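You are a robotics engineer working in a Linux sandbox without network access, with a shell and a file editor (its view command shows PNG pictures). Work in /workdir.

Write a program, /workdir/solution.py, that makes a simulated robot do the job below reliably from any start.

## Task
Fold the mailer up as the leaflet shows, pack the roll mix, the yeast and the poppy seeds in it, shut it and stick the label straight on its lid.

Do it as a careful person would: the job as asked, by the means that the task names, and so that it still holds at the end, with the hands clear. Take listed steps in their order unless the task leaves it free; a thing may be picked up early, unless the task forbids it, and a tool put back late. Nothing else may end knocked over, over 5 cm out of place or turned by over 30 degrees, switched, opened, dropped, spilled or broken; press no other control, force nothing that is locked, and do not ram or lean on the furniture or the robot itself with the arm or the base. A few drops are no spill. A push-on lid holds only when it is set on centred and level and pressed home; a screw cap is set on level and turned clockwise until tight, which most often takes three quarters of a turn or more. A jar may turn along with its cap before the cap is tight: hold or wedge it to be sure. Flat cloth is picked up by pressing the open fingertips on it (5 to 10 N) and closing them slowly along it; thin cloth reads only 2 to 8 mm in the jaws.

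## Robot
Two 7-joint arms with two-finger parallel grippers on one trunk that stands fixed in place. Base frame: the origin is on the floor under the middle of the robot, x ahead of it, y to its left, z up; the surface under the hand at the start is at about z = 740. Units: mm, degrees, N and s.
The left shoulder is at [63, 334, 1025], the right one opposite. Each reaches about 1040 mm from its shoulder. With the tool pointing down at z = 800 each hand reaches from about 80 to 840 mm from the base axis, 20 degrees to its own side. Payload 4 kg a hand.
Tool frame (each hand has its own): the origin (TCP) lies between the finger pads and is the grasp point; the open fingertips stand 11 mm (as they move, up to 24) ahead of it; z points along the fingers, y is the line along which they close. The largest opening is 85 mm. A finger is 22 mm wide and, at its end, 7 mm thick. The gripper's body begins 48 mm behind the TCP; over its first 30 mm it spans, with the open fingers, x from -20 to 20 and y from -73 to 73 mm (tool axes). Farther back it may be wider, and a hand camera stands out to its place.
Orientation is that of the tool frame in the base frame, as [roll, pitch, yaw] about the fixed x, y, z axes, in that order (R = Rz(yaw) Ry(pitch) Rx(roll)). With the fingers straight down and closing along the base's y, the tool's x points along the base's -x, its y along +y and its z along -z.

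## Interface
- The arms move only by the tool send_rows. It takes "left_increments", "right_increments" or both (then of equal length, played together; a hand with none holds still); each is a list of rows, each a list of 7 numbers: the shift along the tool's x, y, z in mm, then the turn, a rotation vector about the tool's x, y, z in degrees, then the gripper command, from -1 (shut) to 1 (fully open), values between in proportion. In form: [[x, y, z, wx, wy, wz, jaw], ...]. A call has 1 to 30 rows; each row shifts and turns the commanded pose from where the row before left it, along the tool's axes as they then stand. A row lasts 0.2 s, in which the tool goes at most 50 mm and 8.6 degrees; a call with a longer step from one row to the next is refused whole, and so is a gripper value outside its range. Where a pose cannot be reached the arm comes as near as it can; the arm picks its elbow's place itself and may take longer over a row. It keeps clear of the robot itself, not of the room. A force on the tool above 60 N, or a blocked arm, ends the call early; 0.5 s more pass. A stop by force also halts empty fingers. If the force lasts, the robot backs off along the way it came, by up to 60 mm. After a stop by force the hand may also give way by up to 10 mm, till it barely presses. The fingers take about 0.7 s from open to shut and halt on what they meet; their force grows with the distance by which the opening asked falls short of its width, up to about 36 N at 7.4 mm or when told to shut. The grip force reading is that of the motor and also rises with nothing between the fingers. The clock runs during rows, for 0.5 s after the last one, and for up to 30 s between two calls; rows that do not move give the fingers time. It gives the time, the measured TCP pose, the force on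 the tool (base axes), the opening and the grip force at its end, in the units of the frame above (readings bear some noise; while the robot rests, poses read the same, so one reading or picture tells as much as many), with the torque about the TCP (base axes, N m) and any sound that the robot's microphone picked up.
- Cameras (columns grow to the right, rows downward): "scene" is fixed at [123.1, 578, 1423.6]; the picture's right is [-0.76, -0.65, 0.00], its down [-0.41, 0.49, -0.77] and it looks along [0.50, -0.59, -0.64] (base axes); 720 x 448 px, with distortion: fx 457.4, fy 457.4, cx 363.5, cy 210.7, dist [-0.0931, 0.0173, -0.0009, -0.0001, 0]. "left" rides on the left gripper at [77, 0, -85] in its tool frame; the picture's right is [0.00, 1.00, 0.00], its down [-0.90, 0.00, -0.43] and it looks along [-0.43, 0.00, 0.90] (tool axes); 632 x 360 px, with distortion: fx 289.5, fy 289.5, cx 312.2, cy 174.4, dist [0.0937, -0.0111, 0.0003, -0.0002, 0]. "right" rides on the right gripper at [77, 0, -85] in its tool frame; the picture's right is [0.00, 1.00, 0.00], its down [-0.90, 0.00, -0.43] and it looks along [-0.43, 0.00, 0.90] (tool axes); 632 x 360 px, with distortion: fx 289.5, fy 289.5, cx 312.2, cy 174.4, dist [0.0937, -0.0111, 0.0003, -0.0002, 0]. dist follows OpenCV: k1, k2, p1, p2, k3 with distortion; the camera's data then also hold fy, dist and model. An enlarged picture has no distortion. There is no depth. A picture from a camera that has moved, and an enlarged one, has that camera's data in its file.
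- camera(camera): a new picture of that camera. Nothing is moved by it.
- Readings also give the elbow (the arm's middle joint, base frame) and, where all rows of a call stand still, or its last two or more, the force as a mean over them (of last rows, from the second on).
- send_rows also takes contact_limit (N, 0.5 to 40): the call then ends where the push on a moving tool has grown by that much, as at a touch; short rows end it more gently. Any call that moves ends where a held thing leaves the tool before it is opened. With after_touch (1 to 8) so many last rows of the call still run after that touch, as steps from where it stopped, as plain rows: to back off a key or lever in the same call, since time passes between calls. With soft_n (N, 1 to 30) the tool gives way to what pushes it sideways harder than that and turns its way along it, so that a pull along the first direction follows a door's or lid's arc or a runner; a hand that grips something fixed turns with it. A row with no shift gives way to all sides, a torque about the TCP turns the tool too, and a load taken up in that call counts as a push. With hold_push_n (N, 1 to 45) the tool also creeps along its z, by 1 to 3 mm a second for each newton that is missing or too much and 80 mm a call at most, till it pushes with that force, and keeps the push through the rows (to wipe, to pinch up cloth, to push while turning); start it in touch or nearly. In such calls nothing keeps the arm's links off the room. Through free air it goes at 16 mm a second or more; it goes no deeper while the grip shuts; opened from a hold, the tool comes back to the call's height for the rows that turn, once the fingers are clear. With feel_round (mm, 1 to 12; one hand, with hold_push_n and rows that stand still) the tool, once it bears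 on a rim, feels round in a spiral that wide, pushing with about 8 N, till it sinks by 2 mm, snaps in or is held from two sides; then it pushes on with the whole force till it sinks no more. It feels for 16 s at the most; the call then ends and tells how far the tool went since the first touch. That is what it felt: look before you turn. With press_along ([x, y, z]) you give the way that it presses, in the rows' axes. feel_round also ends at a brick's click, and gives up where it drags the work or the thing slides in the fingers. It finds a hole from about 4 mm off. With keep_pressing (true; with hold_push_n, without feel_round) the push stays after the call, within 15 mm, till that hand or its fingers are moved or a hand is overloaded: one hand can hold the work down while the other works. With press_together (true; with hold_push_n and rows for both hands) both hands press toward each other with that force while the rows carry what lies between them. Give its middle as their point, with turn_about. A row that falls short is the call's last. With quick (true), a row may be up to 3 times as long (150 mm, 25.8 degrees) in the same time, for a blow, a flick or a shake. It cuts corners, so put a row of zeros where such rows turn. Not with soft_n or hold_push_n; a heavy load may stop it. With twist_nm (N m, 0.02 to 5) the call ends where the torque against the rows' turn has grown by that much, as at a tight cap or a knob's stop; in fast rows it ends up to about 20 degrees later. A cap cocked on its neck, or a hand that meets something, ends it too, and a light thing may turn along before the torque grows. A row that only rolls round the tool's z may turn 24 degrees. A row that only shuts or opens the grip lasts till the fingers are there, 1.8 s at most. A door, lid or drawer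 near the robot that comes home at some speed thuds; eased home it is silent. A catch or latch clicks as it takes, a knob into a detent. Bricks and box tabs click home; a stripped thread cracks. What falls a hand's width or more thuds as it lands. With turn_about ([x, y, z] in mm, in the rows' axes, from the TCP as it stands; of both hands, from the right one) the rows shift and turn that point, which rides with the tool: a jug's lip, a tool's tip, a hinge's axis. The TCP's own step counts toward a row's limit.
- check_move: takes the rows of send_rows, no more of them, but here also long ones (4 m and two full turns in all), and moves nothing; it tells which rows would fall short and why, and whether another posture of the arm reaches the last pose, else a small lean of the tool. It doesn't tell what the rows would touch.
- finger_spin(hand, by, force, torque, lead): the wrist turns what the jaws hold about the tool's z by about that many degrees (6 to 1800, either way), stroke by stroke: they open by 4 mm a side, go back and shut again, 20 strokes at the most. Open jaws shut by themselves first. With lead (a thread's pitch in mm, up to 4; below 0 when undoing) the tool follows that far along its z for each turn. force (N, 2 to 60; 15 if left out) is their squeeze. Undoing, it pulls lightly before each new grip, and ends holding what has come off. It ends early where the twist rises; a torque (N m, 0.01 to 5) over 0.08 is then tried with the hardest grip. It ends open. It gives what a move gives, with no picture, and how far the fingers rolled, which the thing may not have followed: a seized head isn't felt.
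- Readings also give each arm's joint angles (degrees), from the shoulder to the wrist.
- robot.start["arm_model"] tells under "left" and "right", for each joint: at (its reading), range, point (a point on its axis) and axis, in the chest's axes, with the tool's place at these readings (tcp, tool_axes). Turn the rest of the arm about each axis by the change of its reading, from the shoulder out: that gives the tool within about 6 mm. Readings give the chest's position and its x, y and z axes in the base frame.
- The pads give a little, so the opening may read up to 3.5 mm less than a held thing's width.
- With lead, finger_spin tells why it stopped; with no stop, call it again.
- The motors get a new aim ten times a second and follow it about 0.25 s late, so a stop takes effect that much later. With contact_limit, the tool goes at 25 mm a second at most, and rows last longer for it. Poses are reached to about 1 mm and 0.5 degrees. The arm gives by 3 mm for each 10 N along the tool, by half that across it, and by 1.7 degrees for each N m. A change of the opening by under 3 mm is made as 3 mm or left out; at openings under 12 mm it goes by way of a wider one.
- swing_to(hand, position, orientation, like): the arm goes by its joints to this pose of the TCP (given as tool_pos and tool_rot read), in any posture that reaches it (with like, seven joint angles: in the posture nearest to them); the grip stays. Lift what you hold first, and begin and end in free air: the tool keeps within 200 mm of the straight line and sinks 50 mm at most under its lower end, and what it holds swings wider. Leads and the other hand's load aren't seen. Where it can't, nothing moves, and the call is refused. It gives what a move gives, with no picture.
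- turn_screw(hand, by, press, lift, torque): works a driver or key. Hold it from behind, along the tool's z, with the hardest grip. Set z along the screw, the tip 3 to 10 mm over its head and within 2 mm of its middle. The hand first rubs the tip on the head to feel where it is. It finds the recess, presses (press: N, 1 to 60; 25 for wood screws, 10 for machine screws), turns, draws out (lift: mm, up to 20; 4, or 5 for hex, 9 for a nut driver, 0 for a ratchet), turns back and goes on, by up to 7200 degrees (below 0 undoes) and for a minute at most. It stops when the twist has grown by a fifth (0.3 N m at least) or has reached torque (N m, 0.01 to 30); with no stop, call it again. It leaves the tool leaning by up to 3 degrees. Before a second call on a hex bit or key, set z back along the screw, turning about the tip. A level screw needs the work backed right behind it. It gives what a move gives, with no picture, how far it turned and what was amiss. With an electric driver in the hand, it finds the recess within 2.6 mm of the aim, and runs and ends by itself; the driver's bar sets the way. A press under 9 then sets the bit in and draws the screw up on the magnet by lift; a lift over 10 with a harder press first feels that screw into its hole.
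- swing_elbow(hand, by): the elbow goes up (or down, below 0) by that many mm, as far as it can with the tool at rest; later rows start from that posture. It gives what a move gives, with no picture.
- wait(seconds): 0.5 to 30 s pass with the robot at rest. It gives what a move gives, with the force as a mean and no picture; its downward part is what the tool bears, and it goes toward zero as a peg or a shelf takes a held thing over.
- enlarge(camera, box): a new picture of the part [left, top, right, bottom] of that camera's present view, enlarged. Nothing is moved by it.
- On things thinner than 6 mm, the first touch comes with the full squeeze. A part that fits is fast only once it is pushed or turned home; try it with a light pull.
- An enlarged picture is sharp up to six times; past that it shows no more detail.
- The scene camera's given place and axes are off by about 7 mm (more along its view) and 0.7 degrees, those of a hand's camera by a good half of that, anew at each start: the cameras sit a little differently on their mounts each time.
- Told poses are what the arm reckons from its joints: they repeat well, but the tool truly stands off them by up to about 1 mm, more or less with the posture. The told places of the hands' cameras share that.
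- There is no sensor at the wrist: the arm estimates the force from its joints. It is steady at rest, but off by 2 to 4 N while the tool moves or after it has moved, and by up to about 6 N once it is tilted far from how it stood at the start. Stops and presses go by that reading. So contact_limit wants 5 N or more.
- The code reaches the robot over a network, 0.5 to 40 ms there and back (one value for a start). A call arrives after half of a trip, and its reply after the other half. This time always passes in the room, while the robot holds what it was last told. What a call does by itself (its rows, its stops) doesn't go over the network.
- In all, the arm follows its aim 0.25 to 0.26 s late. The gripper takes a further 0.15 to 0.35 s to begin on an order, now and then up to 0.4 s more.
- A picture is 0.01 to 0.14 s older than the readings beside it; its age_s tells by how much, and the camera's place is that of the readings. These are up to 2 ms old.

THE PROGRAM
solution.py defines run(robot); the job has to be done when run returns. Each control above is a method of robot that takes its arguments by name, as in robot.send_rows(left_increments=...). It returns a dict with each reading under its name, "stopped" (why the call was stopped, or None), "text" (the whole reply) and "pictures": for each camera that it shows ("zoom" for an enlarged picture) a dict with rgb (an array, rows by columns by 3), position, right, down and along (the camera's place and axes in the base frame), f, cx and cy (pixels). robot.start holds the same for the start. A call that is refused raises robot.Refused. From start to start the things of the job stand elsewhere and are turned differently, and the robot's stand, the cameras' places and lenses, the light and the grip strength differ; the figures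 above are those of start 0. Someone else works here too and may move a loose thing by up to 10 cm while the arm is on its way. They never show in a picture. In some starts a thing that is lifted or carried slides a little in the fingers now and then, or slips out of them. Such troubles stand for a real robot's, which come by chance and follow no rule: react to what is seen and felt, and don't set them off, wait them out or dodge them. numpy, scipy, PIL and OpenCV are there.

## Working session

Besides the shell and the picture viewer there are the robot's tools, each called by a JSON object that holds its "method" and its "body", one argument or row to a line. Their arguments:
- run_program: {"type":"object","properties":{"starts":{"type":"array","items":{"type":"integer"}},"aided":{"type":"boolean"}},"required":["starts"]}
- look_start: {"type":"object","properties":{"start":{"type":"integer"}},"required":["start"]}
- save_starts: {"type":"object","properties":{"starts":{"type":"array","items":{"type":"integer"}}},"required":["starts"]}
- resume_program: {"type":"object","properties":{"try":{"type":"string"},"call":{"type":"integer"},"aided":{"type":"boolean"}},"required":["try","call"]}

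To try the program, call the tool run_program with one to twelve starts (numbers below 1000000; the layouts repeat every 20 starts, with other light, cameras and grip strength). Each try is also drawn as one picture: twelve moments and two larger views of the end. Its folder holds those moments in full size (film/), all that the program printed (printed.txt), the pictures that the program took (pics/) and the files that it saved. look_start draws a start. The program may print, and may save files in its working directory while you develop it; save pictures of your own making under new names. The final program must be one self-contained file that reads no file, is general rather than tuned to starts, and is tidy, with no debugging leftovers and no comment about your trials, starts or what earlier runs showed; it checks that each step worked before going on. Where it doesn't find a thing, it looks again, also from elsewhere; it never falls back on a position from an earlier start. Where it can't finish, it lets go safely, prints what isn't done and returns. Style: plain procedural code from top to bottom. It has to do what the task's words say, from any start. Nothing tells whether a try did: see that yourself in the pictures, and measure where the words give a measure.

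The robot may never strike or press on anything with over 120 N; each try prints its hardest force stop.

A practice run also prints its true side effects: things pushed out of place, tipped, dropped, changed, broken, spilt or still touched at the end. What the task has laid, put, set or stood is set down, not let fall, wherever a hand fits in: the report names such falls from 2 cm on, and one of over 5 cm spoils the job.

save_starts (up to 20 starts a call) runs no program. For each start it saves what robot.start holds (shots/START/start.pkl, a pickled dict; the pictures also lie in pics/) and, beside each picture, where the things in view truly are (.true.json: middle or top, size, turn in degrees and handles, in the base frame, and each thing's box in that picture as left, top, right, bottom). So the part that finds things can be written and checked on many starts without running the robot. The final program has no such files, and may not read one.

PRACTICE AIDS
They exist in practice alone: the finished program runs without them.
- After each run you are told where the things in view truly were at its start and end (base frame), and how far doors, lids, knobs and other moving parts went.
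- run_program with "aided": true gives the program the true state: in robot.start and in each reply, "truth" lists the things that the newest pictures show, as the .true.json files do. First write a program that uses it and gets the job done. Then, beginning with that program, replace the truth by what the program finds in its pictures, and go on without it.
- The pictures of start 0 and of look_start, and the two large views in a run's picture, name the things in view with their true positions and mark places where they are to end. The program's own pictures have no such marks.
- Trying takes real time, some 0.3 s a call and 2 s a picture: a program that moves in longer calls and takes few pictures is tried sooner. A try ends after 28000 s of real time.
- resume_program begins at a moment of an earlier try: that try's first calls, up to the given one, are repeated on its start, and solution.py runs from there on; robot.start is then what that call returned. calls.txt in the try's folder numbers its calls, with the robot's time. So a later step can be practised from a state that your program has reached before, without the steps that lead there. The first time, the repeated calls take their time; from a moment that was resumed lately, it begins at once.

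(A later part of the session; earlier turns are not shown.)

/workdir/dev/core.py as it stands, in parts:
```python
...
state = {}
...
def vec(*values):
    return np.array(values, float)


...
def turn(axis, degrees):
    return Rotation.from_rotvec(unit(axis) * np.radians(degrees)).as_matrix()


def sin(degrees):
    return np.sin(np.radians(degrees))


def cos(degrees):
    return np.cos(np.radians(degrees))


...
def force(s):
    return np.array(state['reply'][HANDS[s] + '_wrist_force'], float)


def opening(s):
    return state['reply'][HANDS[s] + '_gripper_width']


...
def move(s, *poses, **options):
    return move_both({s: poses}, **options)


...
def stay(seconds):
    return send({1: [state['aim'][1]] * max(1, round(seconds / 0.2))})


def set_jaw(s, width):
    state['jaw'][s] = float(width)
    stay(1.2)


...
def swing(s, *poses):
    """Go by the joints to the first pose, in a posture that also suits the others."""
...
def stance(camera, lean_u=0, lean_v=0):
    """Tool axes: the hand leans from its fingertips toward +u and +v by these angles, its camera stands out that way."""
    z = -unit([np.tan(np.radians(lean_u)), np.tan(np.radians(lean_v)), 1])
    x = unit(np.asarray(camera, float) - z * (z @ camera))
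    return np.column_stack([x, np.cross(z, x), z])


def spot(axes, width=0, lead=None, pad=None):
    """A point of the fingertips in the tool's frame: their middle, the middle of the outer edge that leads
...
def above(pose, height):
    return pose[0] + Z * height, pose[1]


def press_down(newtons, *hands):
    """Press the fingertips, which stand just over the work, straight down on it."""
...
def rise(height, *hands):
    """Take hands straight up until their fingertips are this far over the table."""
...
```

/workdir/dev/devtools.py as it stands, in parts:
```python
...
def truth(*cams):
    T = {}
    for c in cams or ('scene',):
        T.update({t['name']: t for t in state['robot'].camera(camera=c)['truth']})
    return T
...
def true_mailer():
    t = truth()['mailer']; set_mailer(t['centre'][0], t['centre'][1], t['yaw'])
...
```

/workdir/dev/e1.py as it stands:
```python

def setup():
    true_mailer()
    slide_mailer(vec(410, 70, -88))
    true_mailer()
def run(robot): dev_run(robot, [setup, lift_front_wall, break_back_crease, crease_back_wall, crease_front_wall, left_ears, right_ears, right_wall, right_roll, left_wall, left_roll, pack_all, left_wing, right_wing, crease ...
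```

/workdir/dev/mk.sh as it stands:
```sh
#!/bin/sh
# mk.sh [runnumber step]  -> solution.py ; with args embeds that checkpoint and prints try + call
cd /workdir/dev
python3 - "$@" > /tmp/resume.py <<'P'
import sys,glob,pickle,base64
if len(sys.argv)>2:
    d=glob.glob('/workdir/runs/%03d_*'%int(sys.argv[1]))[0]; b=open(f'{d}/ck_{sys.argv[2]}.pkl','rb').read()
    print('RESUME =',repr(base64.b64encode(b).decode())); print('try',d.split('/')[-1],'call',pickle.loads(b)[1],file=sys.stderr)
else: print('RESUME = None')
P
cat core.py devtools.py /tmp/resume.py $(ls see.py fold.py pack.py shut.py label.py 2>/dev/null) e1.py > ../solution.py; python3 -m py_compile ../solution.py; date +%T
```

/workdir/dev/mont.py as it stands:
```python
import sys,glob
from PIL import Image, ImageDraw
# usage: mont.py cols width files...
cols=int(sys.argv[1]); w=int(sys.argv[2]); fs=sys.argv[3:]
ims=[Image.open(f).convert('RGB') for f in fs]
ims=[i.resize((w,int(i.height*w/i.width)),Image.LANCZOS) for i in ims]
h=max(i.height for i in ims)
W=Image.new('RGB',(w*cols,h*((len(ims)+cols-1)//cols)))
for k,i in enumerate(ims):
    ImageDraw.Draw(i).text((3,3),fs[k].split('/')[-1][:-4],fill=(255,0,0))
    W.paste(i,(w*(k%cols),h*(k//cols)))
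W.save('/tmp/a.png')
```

```bash
cd /workdir && cat > dev/label.py <<'E'


# ---------------------------------------------------------------- the label

def label_grip(heading, pitch=6):
    """Tool axes in the label's frame for a level pinch that comes from its front right."""
    z = vec(0, cos(pitch), -sin(pitch))
    return turn(Z, heading) @ np.column_stack([X, np.cross(z, X), z])


def peek(tag, point, size=110):
    r = state['robot'].camera(camera='left'); p = r['pictures']['left']
    T = {t['name']: t for t in r['truth']}; T.update(truth('right'))
    print(tag, T.get('label'), opening(1), force(1))
    from PIL import Image
    state['n'] = state.get('n', 0) + 1
    Image.fromarray(p['rgb']).save(f"s{state['n']:02d}_{tag}.png")


def view_label():
    t = truth('scene', 'right')['label']
    R = turn(Z, t['yaw']); c = np.array(t['centre'])
    g = label_grip(65); w = R @ g
    def pose(u, v, z, tilt=0):
        w = R @ turn(X, -tilt) @ g
        return c + R @ vec(u, v, z) - w @ spot(w, 0), w
    rise(250, 1, -1)
    state['jaw'][1] = 26
    swing(1, pose(20, -90, 150), pose(-12, -43, 0))
    axes = stance(X, -62, -5)
    watch = (c + R @ vec(-150, -30, 50) - R @ axes @ spot(axes, 85), R @ axes)
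    state['jaw'][-1] = 85
    swing(-1, above(watch, 90), watch)
    move(-1, watch)
    move(1, pose(0, -80, 0))
    peek('before', c)
    move(1, pose(-12, -43, 0), step=10)
    peek('in', c)
    set_jaw(1, 0)
    peek('shut', c)
    for z, v, tilt in ((5, -43, 0), (15, -41, 10), (30, -36, 20), (50, -30, 30), (75, -30, 40), (110, -30, 40), (110, -30, 0)):
        move(1, pose(-12, v, z, tilt), step=4)
        stay(0.6)
        peek(f'up{z}', c)
E
sh dev/mk.sh 39 end
```

```text
23:41:15try 039_start1 call 589
```

{"method": "resume_program", "body": {
  "try": "039_start1",
  "call": 589,
  "aided": true
}}

```text
start 1: the program ran to its end; ended at 814 s after 42 calls; force stops 0; side effects: kit label feed tipped; kit label is still touched; picture: runs/042_start1/film.png
truly, at the start (base frame, mm): mailer middle [401.0, 103.0, 741.0], turned -104.0 degrees; roll mix middle [614.0, 396.0, 756.0], turned -65.0 degrees; mailer inside top [405.0, 102.0, 743.0], turned -104.0 degrees; yeast middle [407.0, 440.0, 750.0], turned -83.0 degrees; poppy seeds middle [559.0, 270.0, 750.0], turned 98.0 degrees; label middle [534.0, -235.0, 815.0], turned -78.0 degrees; mailer right back ear middle [456.0, -36.0, 741.0], turned to 0.0 degrees (shut 90.0, open 0.0); mailer right lid wing middle [546.0, -44.0, 741.0], turned to 0.0 degrees (shut 90.0, open 0.0); mailer right wall top middle [363.0, -53.0, 741.0], turned to 0.0 degrees (shut 90.0, open 0.0); mailer right outer wall middle [370.0, -21.0, 741.0], turned to -0.0 degrees (shut 90.0, open 0.0); mailer right inner wall middle [355.0, -84.0, 741.0], turned to 0.0 degrees (shut 90.0, open 0.0); label feeder middle [569.0, -227.0, 777.0], turned -78.0 degrees; mailer back wall middle [486.0,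 82.0, 741.0], turned to -0.0 degrees (shut 90.0, open 0.0); mailer lid middle [570.0, 61.0, 741.0], turned to -0.0 degrees (shut 90.0, open 0.0); mailer right front ear middle [288.0, 6.0, 741.0], turned to -0.0 degrees (shut 90.0, open 0.0); mailer left inner wall middle [446.0, 289.0, 741.0], turned to 0.0 degrees (shut 90.0, open 0.0)
truly, at the end (base frame, mm): label middle [549.0, -237.0, 867.0], turned -54.0 degrees; label feeder middle [550.0, -245.0, 816.0], turned -54.0 degrees; mailer right wall top middle [412.0, -13.0, 800.0], turned to 81.7 degrees (shut 90.0, open 0.0); mailer right outer wall middle [411.0, -17.0, 771.0], turned to 89.6 degrees (shut 90.0, open 0.0); mailer right inner wall middle [412.0, -9.0, 772.0], turned to 97.5 degrees (shut 90.0, open 0.0); mailer right lid wing middle [412.0, -3.0, 776.0], turned to 95.7 degrees (shut 90.0, open 0.0); mailer lid middle [416.0, 82.0, 797.0], turned to 91.1 degrees (shut 90.0, open 0.0); mailer back wall middle [474.0, 79.0, 771.0], turned to 91.1 degrees (shut 90.0, open 0.0); mailer front wall middle [356.0, 84.0, 770.0], turned to 89.3 degrees (shut 90.0, open 0.0); roll kit leaflet middle [806.0, 6.0, 873.0], turned -88.0 degrees
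truly, parts that move: mailer right back ear turns from 90 (shut) to 0 (open) degrees: 0 at the start, 0 to 0 on the way, 0 at the end; mailer right lid wing turns from 90 (shut) to 0 (open) degrees: 0 at the start, 0 to 95.7 on the way, 95.7 at the end; mailer right wall top turns from 90 (shut) to 0 (open) degrees: 0 at the start, 0 to 81.7 on the way, 81.7 at the end; mailer right outer wall turns from 90 (shut) to 0 (open) degrees: -0 at the start, -0 to 89.6 on the way, 89.6 at the end; mailer right inner wall turns from 90 (shut) to 0 (open) degrees: 0 at the start, 0 to 97.5 on the way, 97.5 at the end; mailer back wall turns from 90 (shut) to 0 (open) degrees: -0 at the start, -0 to 91.1 on the way, 91.1 at the end; mailer lid turns from 90 (shut) to 0 (open) degrees: -0 at the start, -0 to 91.1 on the way, 91.1 at the end; mailer right front ear turns from 90 (shut) to 0 (open) degrees: -0 at the start, -0 to -0 on the way, -0 at the end
before {'name': 'label', 'centre': [534.0, -235.0, 815.0], 'size': [95.0, 95.0, 0.0], 'yaw': -78.0, 'tilt': 0, 'foot_top_z': [814.0, 816.0]} 26.0 [-0.3 -0.8 -3.4]
in {'name': 'label', 'centre': [534.0, -235.0, 815.0], 'size': [95.0, 95.0, 0.0], 'yaw': -78.0, 'tilt': 0, 'foot_top_z': [814.0, 816.0]} 26.0 [ 0.5 -2.2 -1.8]
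shut {'name': 'label', 'centre': [534.0, -235.0, 816.0], 'size': [95.0, 95.0, 0.0], 'yaw': -78.0, 'tilt': 0, 'foot_top_z': [814.0, 818.0]} 2.0 [ 1.5 -1.7 -3.1]
up5 {'name': 'label', 'centre': [534.0, -234.0, 818.0], 'size': [95.0, 95.0, 0.0], 'yaw': -78.0, 'tilt': 0, 'foot_top_z': [814.0, 822.0]} 2.4 [ -0.6  -0.6 -13.2]
up15 {'name': 'label', 'centre': [536.0, -233.0, 825.0], 'size': [95.0, 95.0, 0.0], 'yaw': -78.0, 'tilt': 3, 'foot_top_z': [817.0, 833.0]} 2.0 [  2.5   1.2 -16.4]
up30 {'name': 'label', 'centre': [540.0, -233.0, 835.0], 'size': [95.0, 95.0, 0.0], 'yaw': -76.0, 'tilt': 8, 'foot_top_z': [821.0, 849.0]} 0.8 [  3.    0.4 -17.1]
up50 {'name': 'label', 'centre': [543.0, -232.0, 848.0], 'size': [95.0, 95.0, 0.0], 'yaw': -76.0, 'tilt': 17, 'foot_top_z': [826.0, 869.0]} 0.8 [  3.6  -1.7 -16.9]
up75 {'name': 'label', 'centre': [538.0, -233.0, 862.0], 'size': [95.0, 95.0, 0.0], 'yaw': -75.0, 'tilt': 35, 'foot_top_z': [829.0, 894.0]} 0.8 [  2.4  -0.7 -19.4]
up110 {'name': 'label', 'centre': [533.0, -233.0, 892.0], 'size': [95.0, 95.0, 0.0], 'yaw': -72.0, 'tilt': 51, 'foot_top_z': [853.0, 931.0]} 1.6 [  0.9  -1.2 -25.3]
  ! 814 ['stopped in row 5 (right hand): the arm was blocked; the commanded pose is now the measured one']
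FAILED in view_label an arm was stopped: stopped in row 5 (right hand): the arm was blocked; the commanded pose is now the measured one
```

```bash
cd /workdir && python3 dev/mont.py 3 500 runs/042_start1/s*.png
```

```text
(no output)
```

View /tmp/a.png

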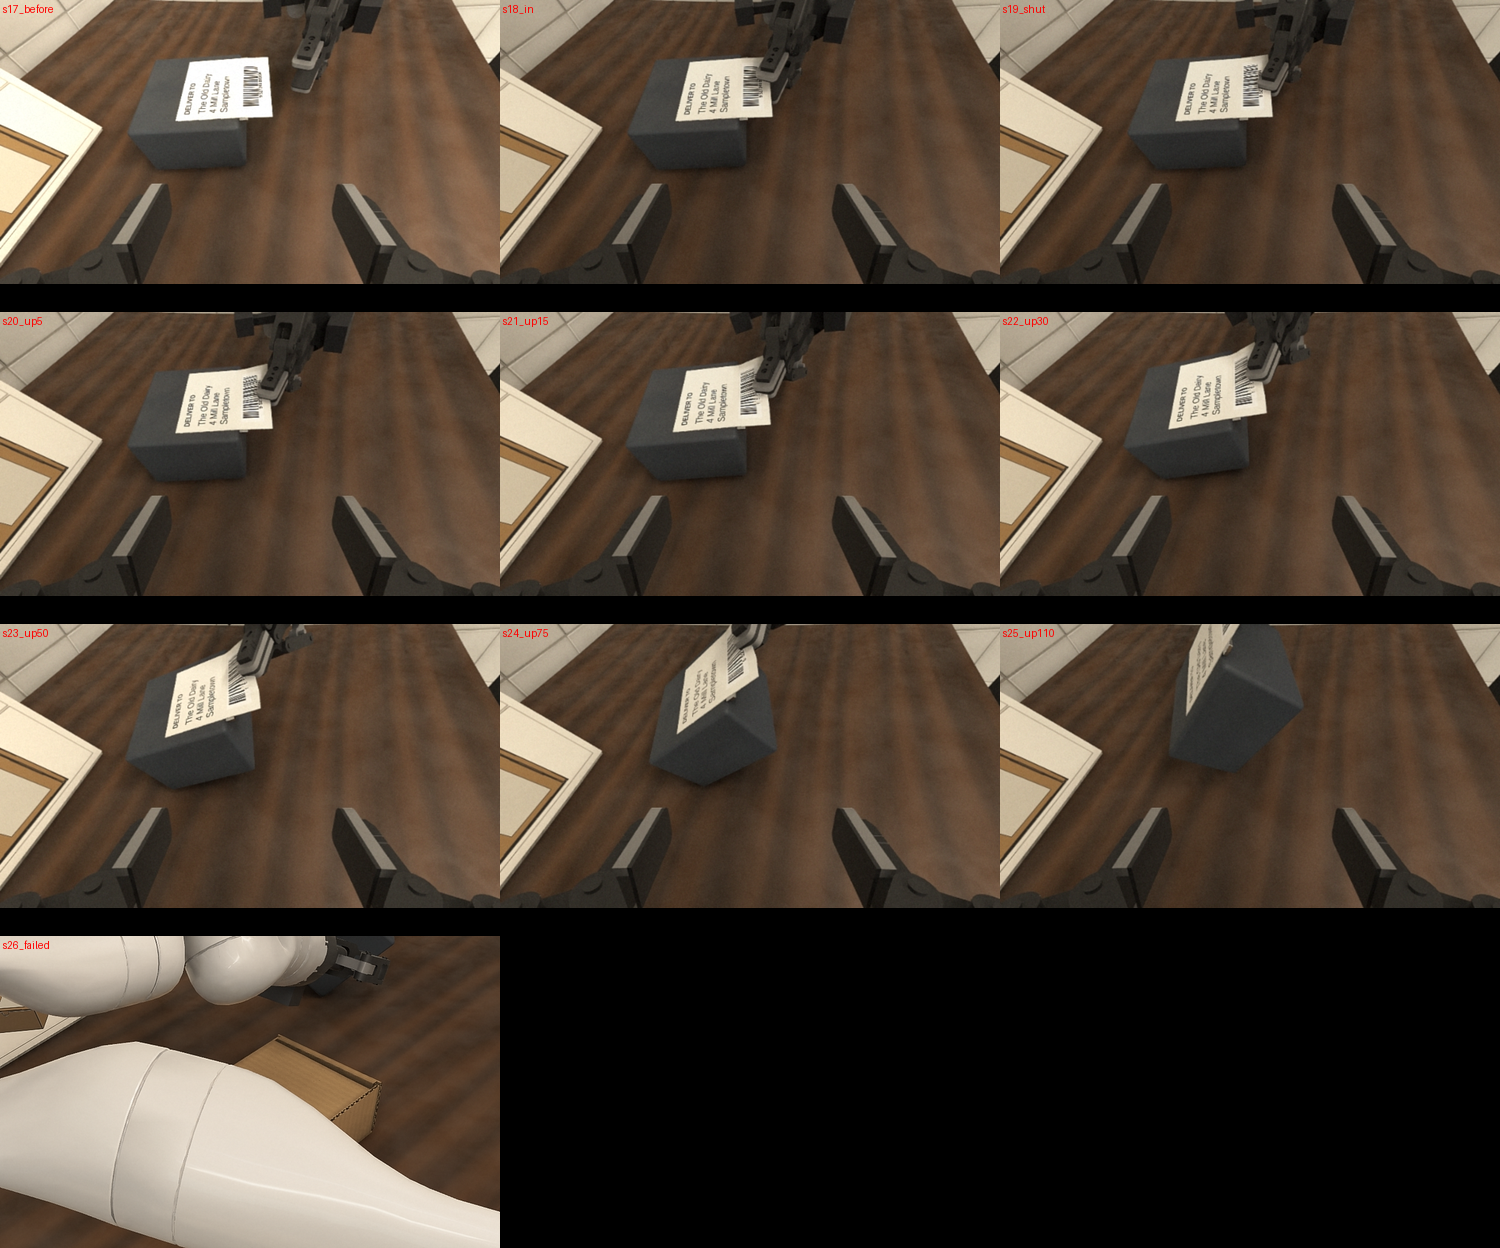

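```bash
cd /workdir && python3 - <<'E'
s=open('/workdir/dev/label.py').read()
a=s.index("    move(1, pose(0, -80, 0))")
s=s[:a]+'''    move(1, pose(0, -80, 0))
    move(1, pose(-12, -45, 0), step=10)
    set_jaw(1, 0)
    def peel(x, angle, tilt):
        return pose(-12, -23.5 + x - (11 + x) * cos(angle) - 10 * cos(tilt), (11 + x) * sin(angle) + 10 * sin(tilt), tilt)
    for x, angle, tilt in ((0, 30, 25), (0, 70, 55), (0, 105, 70), (8, 110, 70), (20, 110, 70), (35, 110, 70), (50, 110, 70), (65, 110, 70), (80, 110, 70), (95, 100, 70)):
        move(1, peel(x, angle, tilt), step=4)
        stay(0.6)
        peek(f'x{x}', c)
        if force(1)[2] < -18: return
'''
s=s.replace("print(tag, T.get('label'), opening(1), force(1))","t = T.get('label', {}); print(tag, t.get('centre'), t.get('yaw'), t.get('tilt'), t.get('foot_top_z'), opening(1), force(1))")
s=s.replace("vec(-150, -30, 50)","vec(-150, 10, 75)").replace("stance(X, -62, -5)","stance(X, -78, -5)")
open('/workdir/dev/label.py','w').write(s)
E
sh dev/mk.sh 39 end
```

```text
23:44:12try 039_start1 call 589
```

{"method": "resume_program", "body": {
  "try": "039_start1",
  "call": 589,
  "aided": true
}}

```text
start 1: the program ran to its end; ended at 820 s after 45 calls; force stops 0; side effects: kit label feed tipped; kit label is still touched; picture: runs/043_start1/film.png
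truly, at the start (base frame, mm): mailer middle [401.0, 103.0, 741.0], turned -104.0 degrees; roll mix middle [614.0, 396.0, 756.0], turned -65.0 degrees; mailer inside top [405.0, 102.0, 743.0], turned -104.0 degrees; yeast middle [407.0, 440.0, 750.0], turned -83.0 degrees; poppy seeds middle [559.0, 270.0, 750.0], turned 98.0 degrees; label middle [534.0, -235.0, 815.0], turned -78.0 degrees; mailer right back ear middle [456.0, -36.0, 741.0], turned to 0.0 degrees (shut 90.0, open 0.0); mailer right lid wing middle [546.0, -44.0, 741.0], turned to 0.0 degrees (shut 90.0, open 0.0); mailer right wall top middle [363.0, -53.0, 741.0], turned to 0.0 degrees (shut 90.0, open 0.0); mailer right outer wall middle [370.0, -21.0, 741.0], turned to -0.0 degrees (shut 90.0, open 0.0); mailer right inner wall middle [355.0, -84.0, 741.0], turned to 0.0 degrees (shut 90.0, open 0.0); label feeder middle [569.0, -227.0, 777.0], turned -78.0 degrees; mailer back wall middle [486.0, 82.0, 741.0], turned to -0.0 degrees (shut 90.0, open 0.0); mailer lid middle [570.0, 61.0, 741.0], turned to -0.0 degrees (shut 90.0, open 0.0); mailer right front ear middle [288.0, 6.0, 741.0], turned to -0.0 degrees (shut 90.0, open 0.0); mailer left inner wall middle [446.0, 289.0, 741.0], turned to 0.0 degrees (shut 90.0, open 0.0)
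truly, at the end (base frame, mm): mailer middle [416.0, 82.0, 741.0], turned -92.0 degrees; label middle [630.0, -211.0, 881.0], turned -72.0 degrees; label feeder middle [620.0, -216.0, 828.0], turned -72.0 degrees; mailer right wall top middle [412.0, -13.0, 800.0], turned to 81.7 degrees (shut 90.0, open 0.0); mailer right outer wall middle [411.0, -17.0, 771.0], turned to 89.6 degrees (shut 90.0, open 0.0); mailer right inner wall middle [412.0, -9.0, 772.0], turned to 97.5 degrees (shut 90.0, open 0.0); mailer back wall middle [474.0, 79.0, 771.0], turned to 91.1 degrees (shut 90.0, open 0.0); mailer lid middle [416.0, 82.0, 797.0], turned to 91.1 degrees (shut 90.0, open 0.0); mailer tuck flap middle [359.0, 84.0, 769.0], turned to 88.4 degrees (shut 90.0, open 0.0); mailer front wall middle [356.0, 84.0, 770.0], turned to 89.3 degrees (shut 90.0, open 0.0); mailer left lid wing middle [419.0, 167.0, 776.0], turned to 95.4 degrees (shut 90.0, open 0.0); mailer left wall top middle [420.0, 177.0, 800.0], turned to 83.6 degrees (shut 90.0, open 0.0); mailer left inner wall middle [420.0, 173.0, 772.0], turned to 95.7 degrees (shut 90.0, open 0.0); mailer left outer wall middle [420.0, 180.0, 771.0], turned to 89.6 degrees (shut 90.0, open 0.0); roll kit leaflet middle [806.0, 6.0, 873.0], turned -88.0 degrees; mailer left front ear middle [387.0, 178.0, 769.0], turned to 89.5 degrees (shut 90.0, open 0.0)
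truly, parts that move: mailer right back ear turns from 90 (shut) to 0 (open) degrees: 0 at the start, 0 to 0 on the way, 0 at the end; mailer right lid wing turns from 90 (shut) to 0 (open) degrees: 0 at the start, 0 to 95.7 on the way, 95.7 at the end; mailer right wall top turns from 90 (shut) to 0 (open) degrees: 0 at the start, 0 to 81.7 on the way, 81.7 at the end; mailer right outer wall turns from 90 (shut) to 0 (open) degrees: -0 at the start, -0 to 89.6 on the way, 89.6 at the end; mailer right inner wall turns from 90 (shut) to 0 (open) degrees: 0 at the start, 0 to 97.5 on the way, 97.5 at the end; mailer back wall turns from 90 (shut) to 0 (open) degrees: -0 at the start, -0 to 91.1 on the way, 91.1 at the end; mailer lid turns from 90 (shut) to 0 (open) degrees: -0 at the start, -0 to 91.1 on the way, 91.1 at the end; mailer right front ear turns from 90 (shut) to 0 (open) degrees: -0 at the start, -0 to -0 on the way, -0 at the end
x0 [534.0, -234.0, 822.0] -78.0 0 [814.0, 830.0] 2.0 [-3.9 -0.9  0.7]
x0 [534.0, -233.0, 828.0] -78.0 0 [814.0, 843.0] 2.0 [-6.  -3.4 10.2]
x0 [534.0, -232.0, 830.0] -78.0 0 [814.0, 846.0] 2.0 [-3.9 -0.4  0.3]
x8 [542.0, -233.0, 831.0] -74.0 1 [815.0, 847.0] 0.8 [-7.8 -6.5 -7.8]
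x20 [557.0, -230.0, 840.0] -72.0 7 [820.0, 860.0] 0.4 [-8.1 -4.3 -4.5]
x35 [576.0, -224.0, 852.0] -72.0 19 [826.0, 878.0] 0.4 [-8.2 -2.2 -2.9]
x50 [595.0, -218.0, 860.0] -72.0 30 [828.0, 891.0] 0.4 [-4.   0.6 -8.7]
x65 [613.0, -214.0, 864.0] -72.0 40 [828.0, 899.0] 0.4 [  0.3   3.2 -17. ]
x80 [630.0, -211.0, 881.0] -72.0 55 [839.0, 923.0] 0.4 [  0.2  -0.4 -24.1]
real 101
```

```bash
cd /workdir && python3 dev/mont.py 3 520 runs/043_start1/s*.png
```

```text
(no output)
```

View /tmp/a.png

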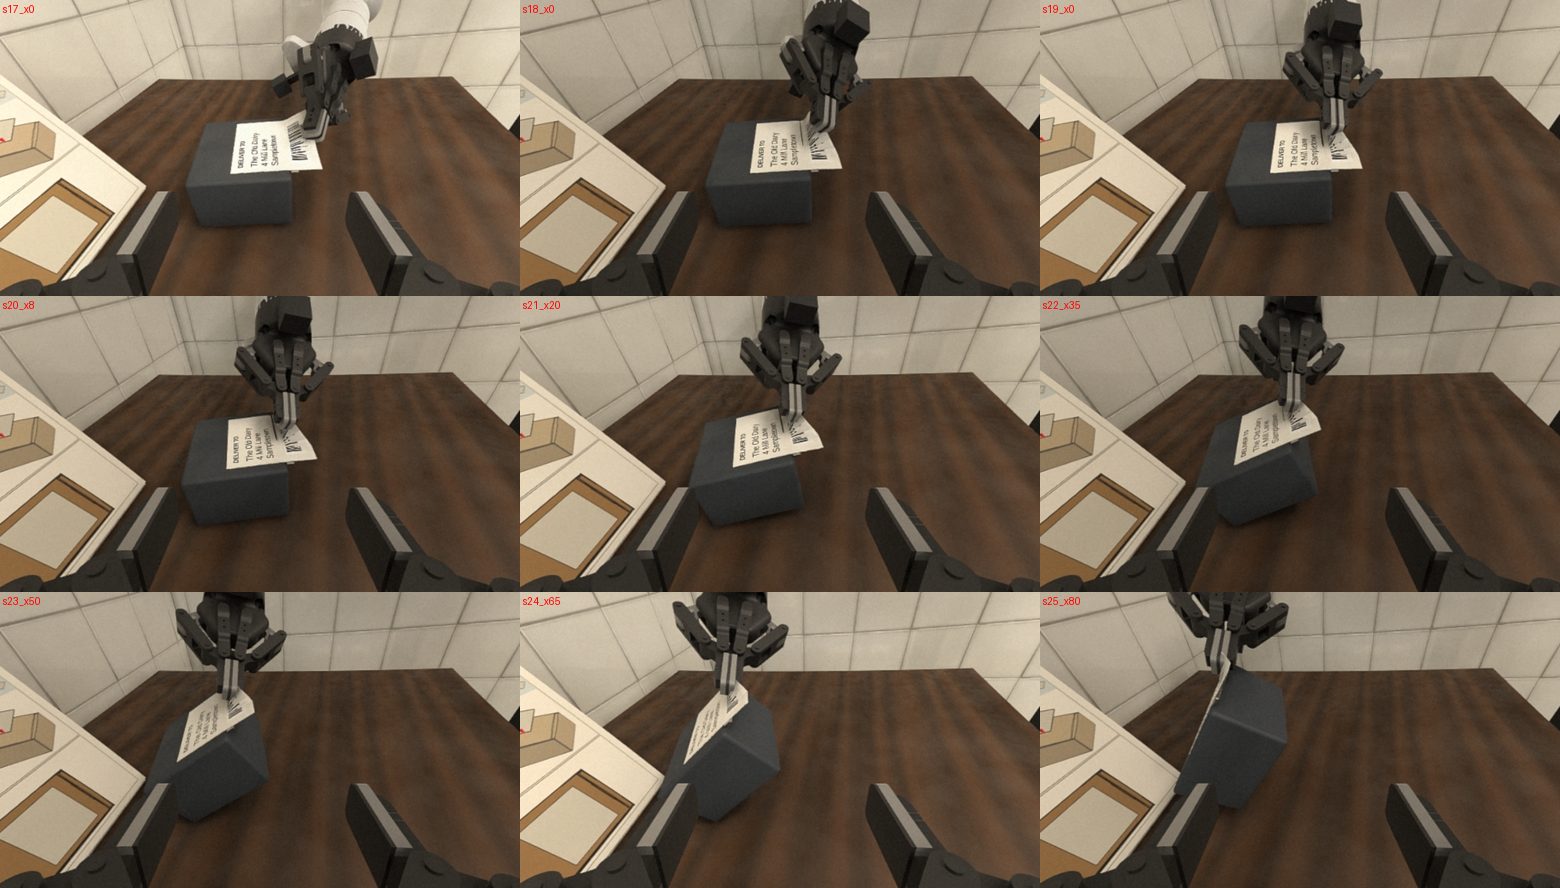

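```bash
cd /workdir && python3 - <<'E'
s=open('/workdir/dev/label.py').read()
a=s.index("    def peel(x")
s=s[:a]+'''    free = force(1)
    for x in (3, 8, 16, 30, 50, 75, 90, 120):
        move(1, pose(-12, -45 - x, 0), step=4)
        stay(0.6)
        peek(f'x{x}', c)
    move(1, pose(-12, -165, 80), step=10)
    peek('up', c)
'''
s=s.replace("vec(-150, 10, 75)","vec(-150, -50, 75)")
open('/workdir/dev/label.py','w').write(s)
E
sh dev/mk.sh 39 end
```

```text
23:47:15try 039_start1 call 589
```

{"method": "resume_program", "body": {
  "try": "039_start1",
  "call": 589,
  "aided": true
}}

```text
start 1: the program ran to its end; ended at 818 s after 46 calls; force stops 0; side effects: none; picture: runs/044_start1/film.png
truly, at the start (base frame, mm): mailer middle [401.0, 103.0, 741.0], turned -104.0 degrees; roll mix middle [614.0, 396.0, 756.0], turned -65.0 degrees; mailer inside top [405.0, 102.0, 743.0], turned -104.0 degrees; yeast middle [407.0, 440.0, 750.0], turned -83.0 degrees; poppy seeds middle [559.0, 270.0, 750.0], turned 98.0 degrees; label middle [534.0, -235.0, 815.0], turned -78.0 degrees; mailer right back ear middle [456.0, -36.0, 741.0], turned to 0.0 degrees (shut 90.0, open 0.0); mailer right lid wing middle [546.0, -44.0, 741.0], turned to 0.0 degrees (shut 90.0, open 0.0); mailer right wall top middle [363.0, -53.0, 741.0], turned to 0.0 degrees (shut 90.0, open 0.0); mailer right outer wall middle [370.0, -21.0, 741.0], turned to -0.0 degrees (shut 90.0, open 0.0); mailer right inner wall middle [355.0, -84.0, 741.0], turned to 0.0 degrees (shut 90.0, open 0.0); label feeder middle [569.0, -227.0, 777.0], turned -78.0 degrees; mailer back wall middle [486.0, 82.0, 741.0], turned to -0.0 degrees (shut 90.0, open 0.0); mailer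 lid middle [570.0, 61.0, 741.0], turned to -0.0 degrees (shut 90.0, open 0.0); mailer right front ear middle [288.0, 6.0, 741.0], turned to -0.0 degrees (shut 90.0, open 0.0); mailer left inner wall middle [446.0, 289.0, 741.0], turned to 0.0 degrees (shut 90.0, open 0.0)
truly, at the end (base frame, mm): mailer middle [416.0, 82.0, 741.0], turned -92.0 degrees; label middle [427.0, -277.0, 815.0], turned -98.0 degrees; mailer right wall top middle [412.0, -13.0, 800.0], turned to 81.7 degrees (shut 90.0, open 0.0); mailer right outer wall middle [411.0, -17.0, 771.0], turned to 89.6 degrees (shut 90.0, open 0.0); mailer right inner wall middle [412.0, -9.0, 772.0], turned to 97.5 degrees (shut 90.0, open 0.0); label feeder middle [462.0, -282.0, 777.0], turned -98.0 degrees; mailer lid middle [416.0, 82.0, 797.0], turned to 91.1 degrees (shut 90.0, open 0.0); mailer back wall middle [474.0, 79.0, 771.0], turned to 91.1 degrees (shut 90.0, open 0.0); mailer tuck flap middle [359.0, 84.0, 769.0], turned to 88.4 degrees (shut 90.0, open 0.0); mailer front wall middle [356.0, 84.0, 770.0], turned to 89.3 degrees (shut 90.0, open 0.0); mailer left lid wing middle [419.0, 167.0, 776.0], turned to 95.4 degrees (shut 90.0, open 0.0); mailer left wall top middle [420.0, 177.0, 800.0], turned to 83.6 degrees (shut 90.0, open 0.0); mailer left inner wall middle [420.0, 173.0, 772.0], turned to 95.7 degrees (shut 90.0, open 0.0); mailer left outer wall middle [420.0, 180.0, 771.0], turned to 89.6 degrees (shut 90.0, open 0.0); mailer left front ear middle [387.0, 178.0, 769.0], turned to 89.5 degrees (shut 90.0, open 0.0); roll kit leaflet middle [806.0, 6.0, 873.0], turned -88.0 degrees
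truly, parts that move: mailer right back ear turns from 90 (shut) to 0 (open) degrees: 0 at the start, 0 to 0 on the way, 0 at the end; mailer right lid wing turns from 90 (shut) to 0 (open) degrees: 0 at the start, 0 to 95.7 on the way, 95.7 at the end; mailer right wall top turns from 90 (shut) to 0 (open) degrees: 0 at the start, 0 to 81.7 on the way, 81.7 at the end; mailer right outer wall turns from 90 (shut) to 0 (open) degrees: -0 at the start, -0 to 89.6 on the way, 89.6 at the end; mailer right inner wall turns from 90 (shut) to 0 (open) degrees: 0 at the start, 0 to 97.5 on the way, 97.5 at the end; mailer back wall turns from 90 (shut) to 0 (open) degrees: -0 at the start, -0 to 91.1 on the way, 91.1 at the end; mailer lid turns from 90 (shut) to 0 (open) degrees: -0 at the start, -0 to 91.1 on the way, 91.1 at the end; mailer right front ear turns from 90 (shut) to 0 (open) degrees: -0 at the start, -0 to -0 on the way, -0 at the end
x3 [534.0, -235.0, 816.0] -78.0 0 [814.0, 818.0] 2.0 [ 7.5  3.1 -3.9]
x8 [532.0, -237.0, 816.0] -80.0 0 [814.0, 819.0] 2.0 [10.7  2.7 -2.8]
x16 [523.0, -241.0, 816.0] -82.0 0 [814.0, 818.0] 2.0 [ 9.2 -0.1 -2.8]
x30 [511.0, -246.0, 816.0] -85.0 0 [814.0, 818.0] 2.0 [ 9.7  1.7 -3.8]
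x50 [494.0, -254.0, 816.0] -89.0 0 [814.0, 819.0] 2.0 [10.5  0.3 -3.3]
x75 [471.0, -263.0, 816.0] -93.0 0 [814.0, 819.0] 2.0 [10.2  0.7 -2.7]
x90 [458.0, -267.0, 816.0] -95.0 0 [814.0, 818.0] 2.0 [11.3 -0.2 -2.5]
x120 [430.0, -277.0, 815.0] -99.0 0 [814.0, 816.0] 1.2 [12.   0.7 -2. ]
  ! 816 ['stopped in row 5 (right hand): LEFT']
up [427.0, -277.0, 815.0] -98.0 0 [814.0, 816.0] 0.0 [-0.1 -1.  -4.1]
real 71
```

```bash
cd /workdir && cp dev/e1.py dev/e1_full.py && python3 - <<'E'
s=open('/workdir/dev/label.py').read()
a=s.index("    move(1, pose(-12, -45, 0), step=10)")
s=s[:a]+'''    move(1, pose(-12, -39, 0), step=10)
    set_jaw(1, 0)
    peek('shut', c)
    for v, z in ((3, 0), (5, 0), (0, 0), (0, 3), (0, 6), (-2, 10)):
        move(1, pose(-12, -39 - v, z), step=4)
        stay(3)
        peek(f'x{v}_{z}', c)
    move(1, pose(-12, -100, 40), step=10)
    peek('up', c)
'''
s=s.replace("    t = truth('scene', 'right')['label']\n","    t = truth('scene', 'right')['label']; true_mailer()\n")
open('/workdir/dev/label.py','w').write(s)
E
echo "def run(robot): dev_run(robot, [view_label])" > dev/e1.py; sh dev/mk.sh
```

```text
23:49:35
```

{"method": "run_program", "body": {
  "starts": [1],
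  "aided": true
}}

```text
start 1: the program ran to its end; ended at 50 s after 39 calls; force stops 0; side effects: kit label is still touched; picture: runs/045_start1/film.png
truly, at the start (base frame, mm): mailer middle [401.0, 103.0, 741.0], turned -104.0 degrees; roll mix middle [614.0, 396.0, 756.0], turned -65.0 degrees; mailer inside top [405.0, 102.0, 743.0], turned -104.0 degrees; yeast middle [407.0, 440.0, 750.0], turned -83.0 degrees; poppy seeds middle [559.0, 270.0, 750.0], turned 98.0 degrees; label middle [534.0, -235.0, 815.0], turned -78.0 degrees; mailer right back ear middle [456.0, -36.0, 741.0], turned to 0.0 degrees (shut 90.0, open 0.0); mailer right lid wing middle [546.0, -44.0, 741.0], turned to 0.0 degrees (shut 90.0, open 0.0); mailer right wall top middle [363.0, -53.0, 741.0], turned to 0.0 degrees (shut 90.0, open 0.0); mailer right outer wall middle [370.0, -21.0, 741.0], turned to -0.0 degrees (shut 90.0, open 0.0); mailer right inner wall middle [355.0, -84.0, 741.0], turned to 0.0 degrees (shut 90.0, open 0.0); label feeder middle [569.0, -227.0, 777.0], turned -78.0 degrees; mailer back wall middle [486.0, 82.0, 741.0], turned to -0.0 degrees (shut 90.0, open 0.0); mailer lid middle [570.0, 61.0, 741.0], turned to -0.0 degrees (shut 90.0, open 0.0); mailer right front ear middle [288.0, 6.0, 741.0], turned to -0.0 degrees (shut 90.0, open 0.0); mailer left inner wall middle [446.0, 289.0, 741.0], turned to 0.0 degrees (shut 90.0, open 0.0)
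truly, at the end (base frame, mm): mailer middle [401.0, 103.0, 741.0], turned -104.0 degrees; roll mix middle [614.0, 396.0, 756.0], turned -65.0 degrees; yeast middle [407.0, 440.0, 750.0], turned -83.0 degrees; poppy seeds middle [559.0, 270.0, 750.0], turned 98.0 degrees; label middle [479.0, -254.0, 834.0], turned -83.0 degrees; label feeder middle [508.0, -254.0, 792.0], turned -83.0 degrees; mailer right wall top middle [363.0, -53.0, 741.0], turned to 0.0 degrees (shut 90.0, open 0.0); mailer right inner wall middle [355.0, -84.0, 741.0], turned to 0.0 degrees (shut 90.0, open 0.0); mailer right outer wall middle [370.0, -21.0, 741.0], turned to -0.0 degrees (shut 90.0, open 0.0); mailer back wall middle [486.0, 82.0, 741.0], turned to -0.0 degrees (shut 90.0, open 0.0); mailer right front ear middle [288.0, 6.0, 741.0], turned to -0.0 degrees (shut 90.0, open 0.0); mailer lid middle [570.0, 61.0, 741.0], turned to -0.0 degrees (shut 90.0, open 0.0); mailer tuck flap middle [651.0, 41.0, 741.0], turned to -0.0 degrees (shut 90.0, open 0.0); mailer front wall middle [315.0, 123.0, 741.0], turned to 0.0 degrees (shut 90.0, open 0.0); mailer left lid wing middle [597.0, 166.0, 741.0], turned to 0.0 degrees (shut 90.0, open 0.0); mailer left back ear middle [514.0, 199.0, 741.0], turned to 0.0 degrees (shut 90.0, open 0.0)
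truly, parts that move: mailer right back ear turns from 90 (shut) to 0 (open) degrees: 0 at the start, 0 to 0 on the way, 0 at the end; mailer right lid wing turns from 90 (shut) to 0 (open) degrees: 0 at the start, 0 to 0 on the way, 0 at the end; mailer right wall top turns from 90 (shut) to 0 (open) degrees: 0 at the start, 0 to 0 on the way, 0 at the end; mailer right outer wall turns from 90 (shut) to 0 (open) degrees: -0 at the start, -0 to -0 on the way, -0 at the end; mailer right inner wall turns from 90 (shut) to 0 (open) degrees: 0 at the start, 0 to 0 on the way, 0 at the end; mailer back wall turns from 90 (shut) to 0 (open) degrees: -0 at the start, -0 to -0 on the way, -0 at the end; mailer lid turns from 90 (shut) to 0 (open) degrees: -0 at the start, -0 to -0 on the way, -0 at the end; mailer right front ear turns from 90 (shut) to 0 (open) degrees: -0 at the start, -0 to -0 on the way, -0 at the end
shut [534.0, -235.0, 816.0] -78.0 0 [814.0, 818.0] 2.0 [ 1.9 -5.  -3.2]
x3_0 [533.0, -235.0, 816.0] -79.0 0 [814.0, 818.0] 2.0 [ 8.5 -1.8 -3.4]
x5_0 [533.0, -235.0, 816.0] -79.0 0 [814.0, 818.0] 2.0 [11.2  0.7 -3.3]
x0_0 [533.0, -236.0, 816.0] -79.0 0 [814.0, 818.0] 2.0 [-0.3 -2.7 -3.3]
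x0_3 [534.0, -234.0, 818.0] -78.0 2 [814.0, 821.0] 1.2 [ 0.5 -2.1 -9.7]
x0_6 [534.0, -233.0, 819.0] -78.0 3 [815.0, 823.0] 1.2 [  2.6   1.5 -14.8]
x-2_10 [536.0, -232.0, 822.0] -78.0 3 [817.0, 827.0] 1.2 [  3.    0.9 -16.5]
up [479.0, -254.0, 834.0] -83.0 11 [822.0, 846.0] 1.6 [  5.8   0.3 -18.2]
real 73
```

```bash
cd /workdir && ls runs/*/s*leaf* runs/00[2-6]*/pics/*zoom.png 2>/dev/null | head -20; python3 dev/mont.py 2 760 runs/045_start1/s01* runs/045_start1/s06* runs/045_start1/s07* runs/045_start1/s08*
```

```text
runs/002_start3/pics/001_zoom.png
runs/002_start3/pics/002_zoom.png
runs/002_start3/pics/003_zoom.png
runs/002_start3/pics/004_zoom.png
runs/003_start3/pics/004_zoom.png
runs/003_start3/pics/005_zoom.png
runs/003_start3/pics/006_zoom.png
runs/003_start3/pics/010_zoom.png
runs/003_start3/pics/011_zoom.png
runs/003_start3/pics/012_zoom.png
runs/003_start3/pics/013_zoom.png
runs/004_start3/pics/004_zoom.png
runs/004_start3/pics/005_zoom.png
runs/004_start3/pics/006_zoom.png
runs/004_start3/pics/007_zoom.png
runs/004_start3/pics/008_zoom.png
runs/004_start3/pics/009_zoom.png
runs/004_start3/pics/012_zoom.png
runs/004_start3/pics/013_zoom.png
runs/004_start3/pics/014_zoom.png
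```

View /tmp/a.png

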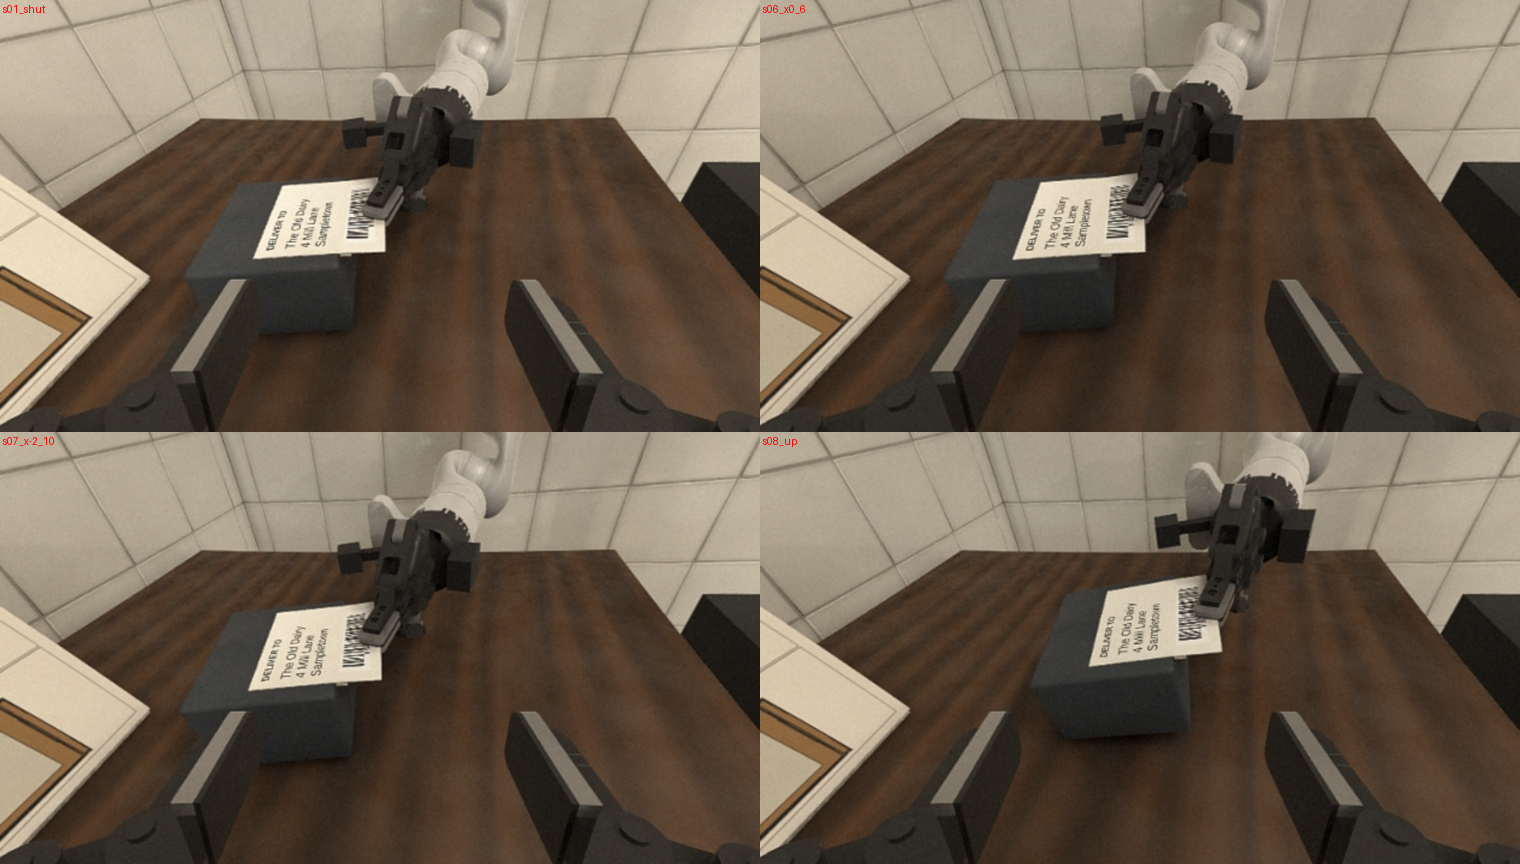

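```bash
cd /workdir && python3 - <<'E'
from PIL import Image
import glob
fs=sorted(glob.glob('runs/043_start1/s*.png'))[:6]
boxes=[(260,100,420,230)]*6
im=Image.new('RGB',(1440,780))
for i,(f,b) in enumerate(zip(fs,boxes)):
    im.paste(Image.open(f).crop(b).resize((480,390),Image.LANCZOS),(i%3*480,i//3*390))
im.save('/tmp/a.png')
E
```

```text
(no output)
```

View /tmp/a.png

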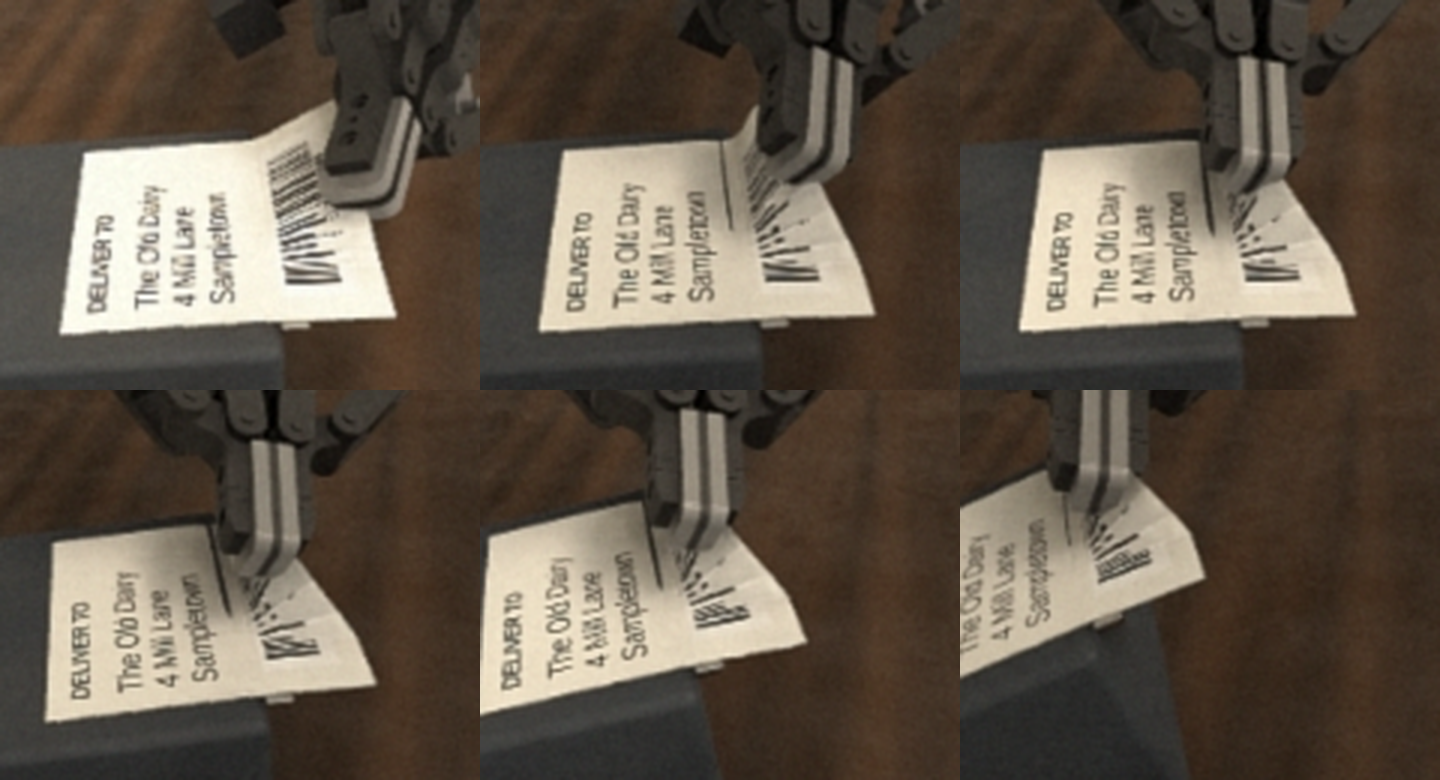

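```bash
cd /workdir && python3 - <<'E'
s=open('/workdir/dev/label.py').read()
a=s.index("    axes = stance(X, -78, -5)")
s=s[:a]+'''    axes = stance(-Y, -35, 0)
    down = (c + R @ vec(0, 72, 12) - R @ axes @ spot(axes, 0), R @ axes)
    state['jaw'][-1] = 0
    swing(-1, above(down, 120), down)
    move(-1, down)
    press_down(40, -1)
    print(force(-1))
    def arm(u, x, angle, extra=0):
        return pose(u, -15.8 + x - (25 + x + extra) * cos(angle), (25 + x + extra) * sin(angle), min(angle, 75))
    for u in (30, -12):
        state['jaw'][1] = 26
        move(1, pose(u + 12, -80, 0))
        move(1, arm(u, 0, 0), step=10)
        set_jaw(1, 0)
        peek('shut', c)
        move(1, *[arm(u, 0, a) for a in range(10, 91, 10)], step=4)
        peek('90', c)
        for e in (4, 8, 12, 16, 20):
            move(1, arm(u, 0, 90, e), step=2); stay(1)
            peek(f'e{e}', c)
        move(1, *[arm(u, 0, a) for a in range(90, -1, -10)], step=4)
        for e in (4, 8, 12, 16, 20):
            move(1, arm(u, 0, 0, e), step=2); stay(1)
            peek(f'f{e}', c)
        move(1, arm(u, 0, 0), step=4)
        set_jaw(1, 26)
        move(1, pose(u + 12, -80, 0))
'''
open('/workdir/dev/label.py','w').write(s)
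E
sh dev/mk.sh
```

```text
23:52:39
```

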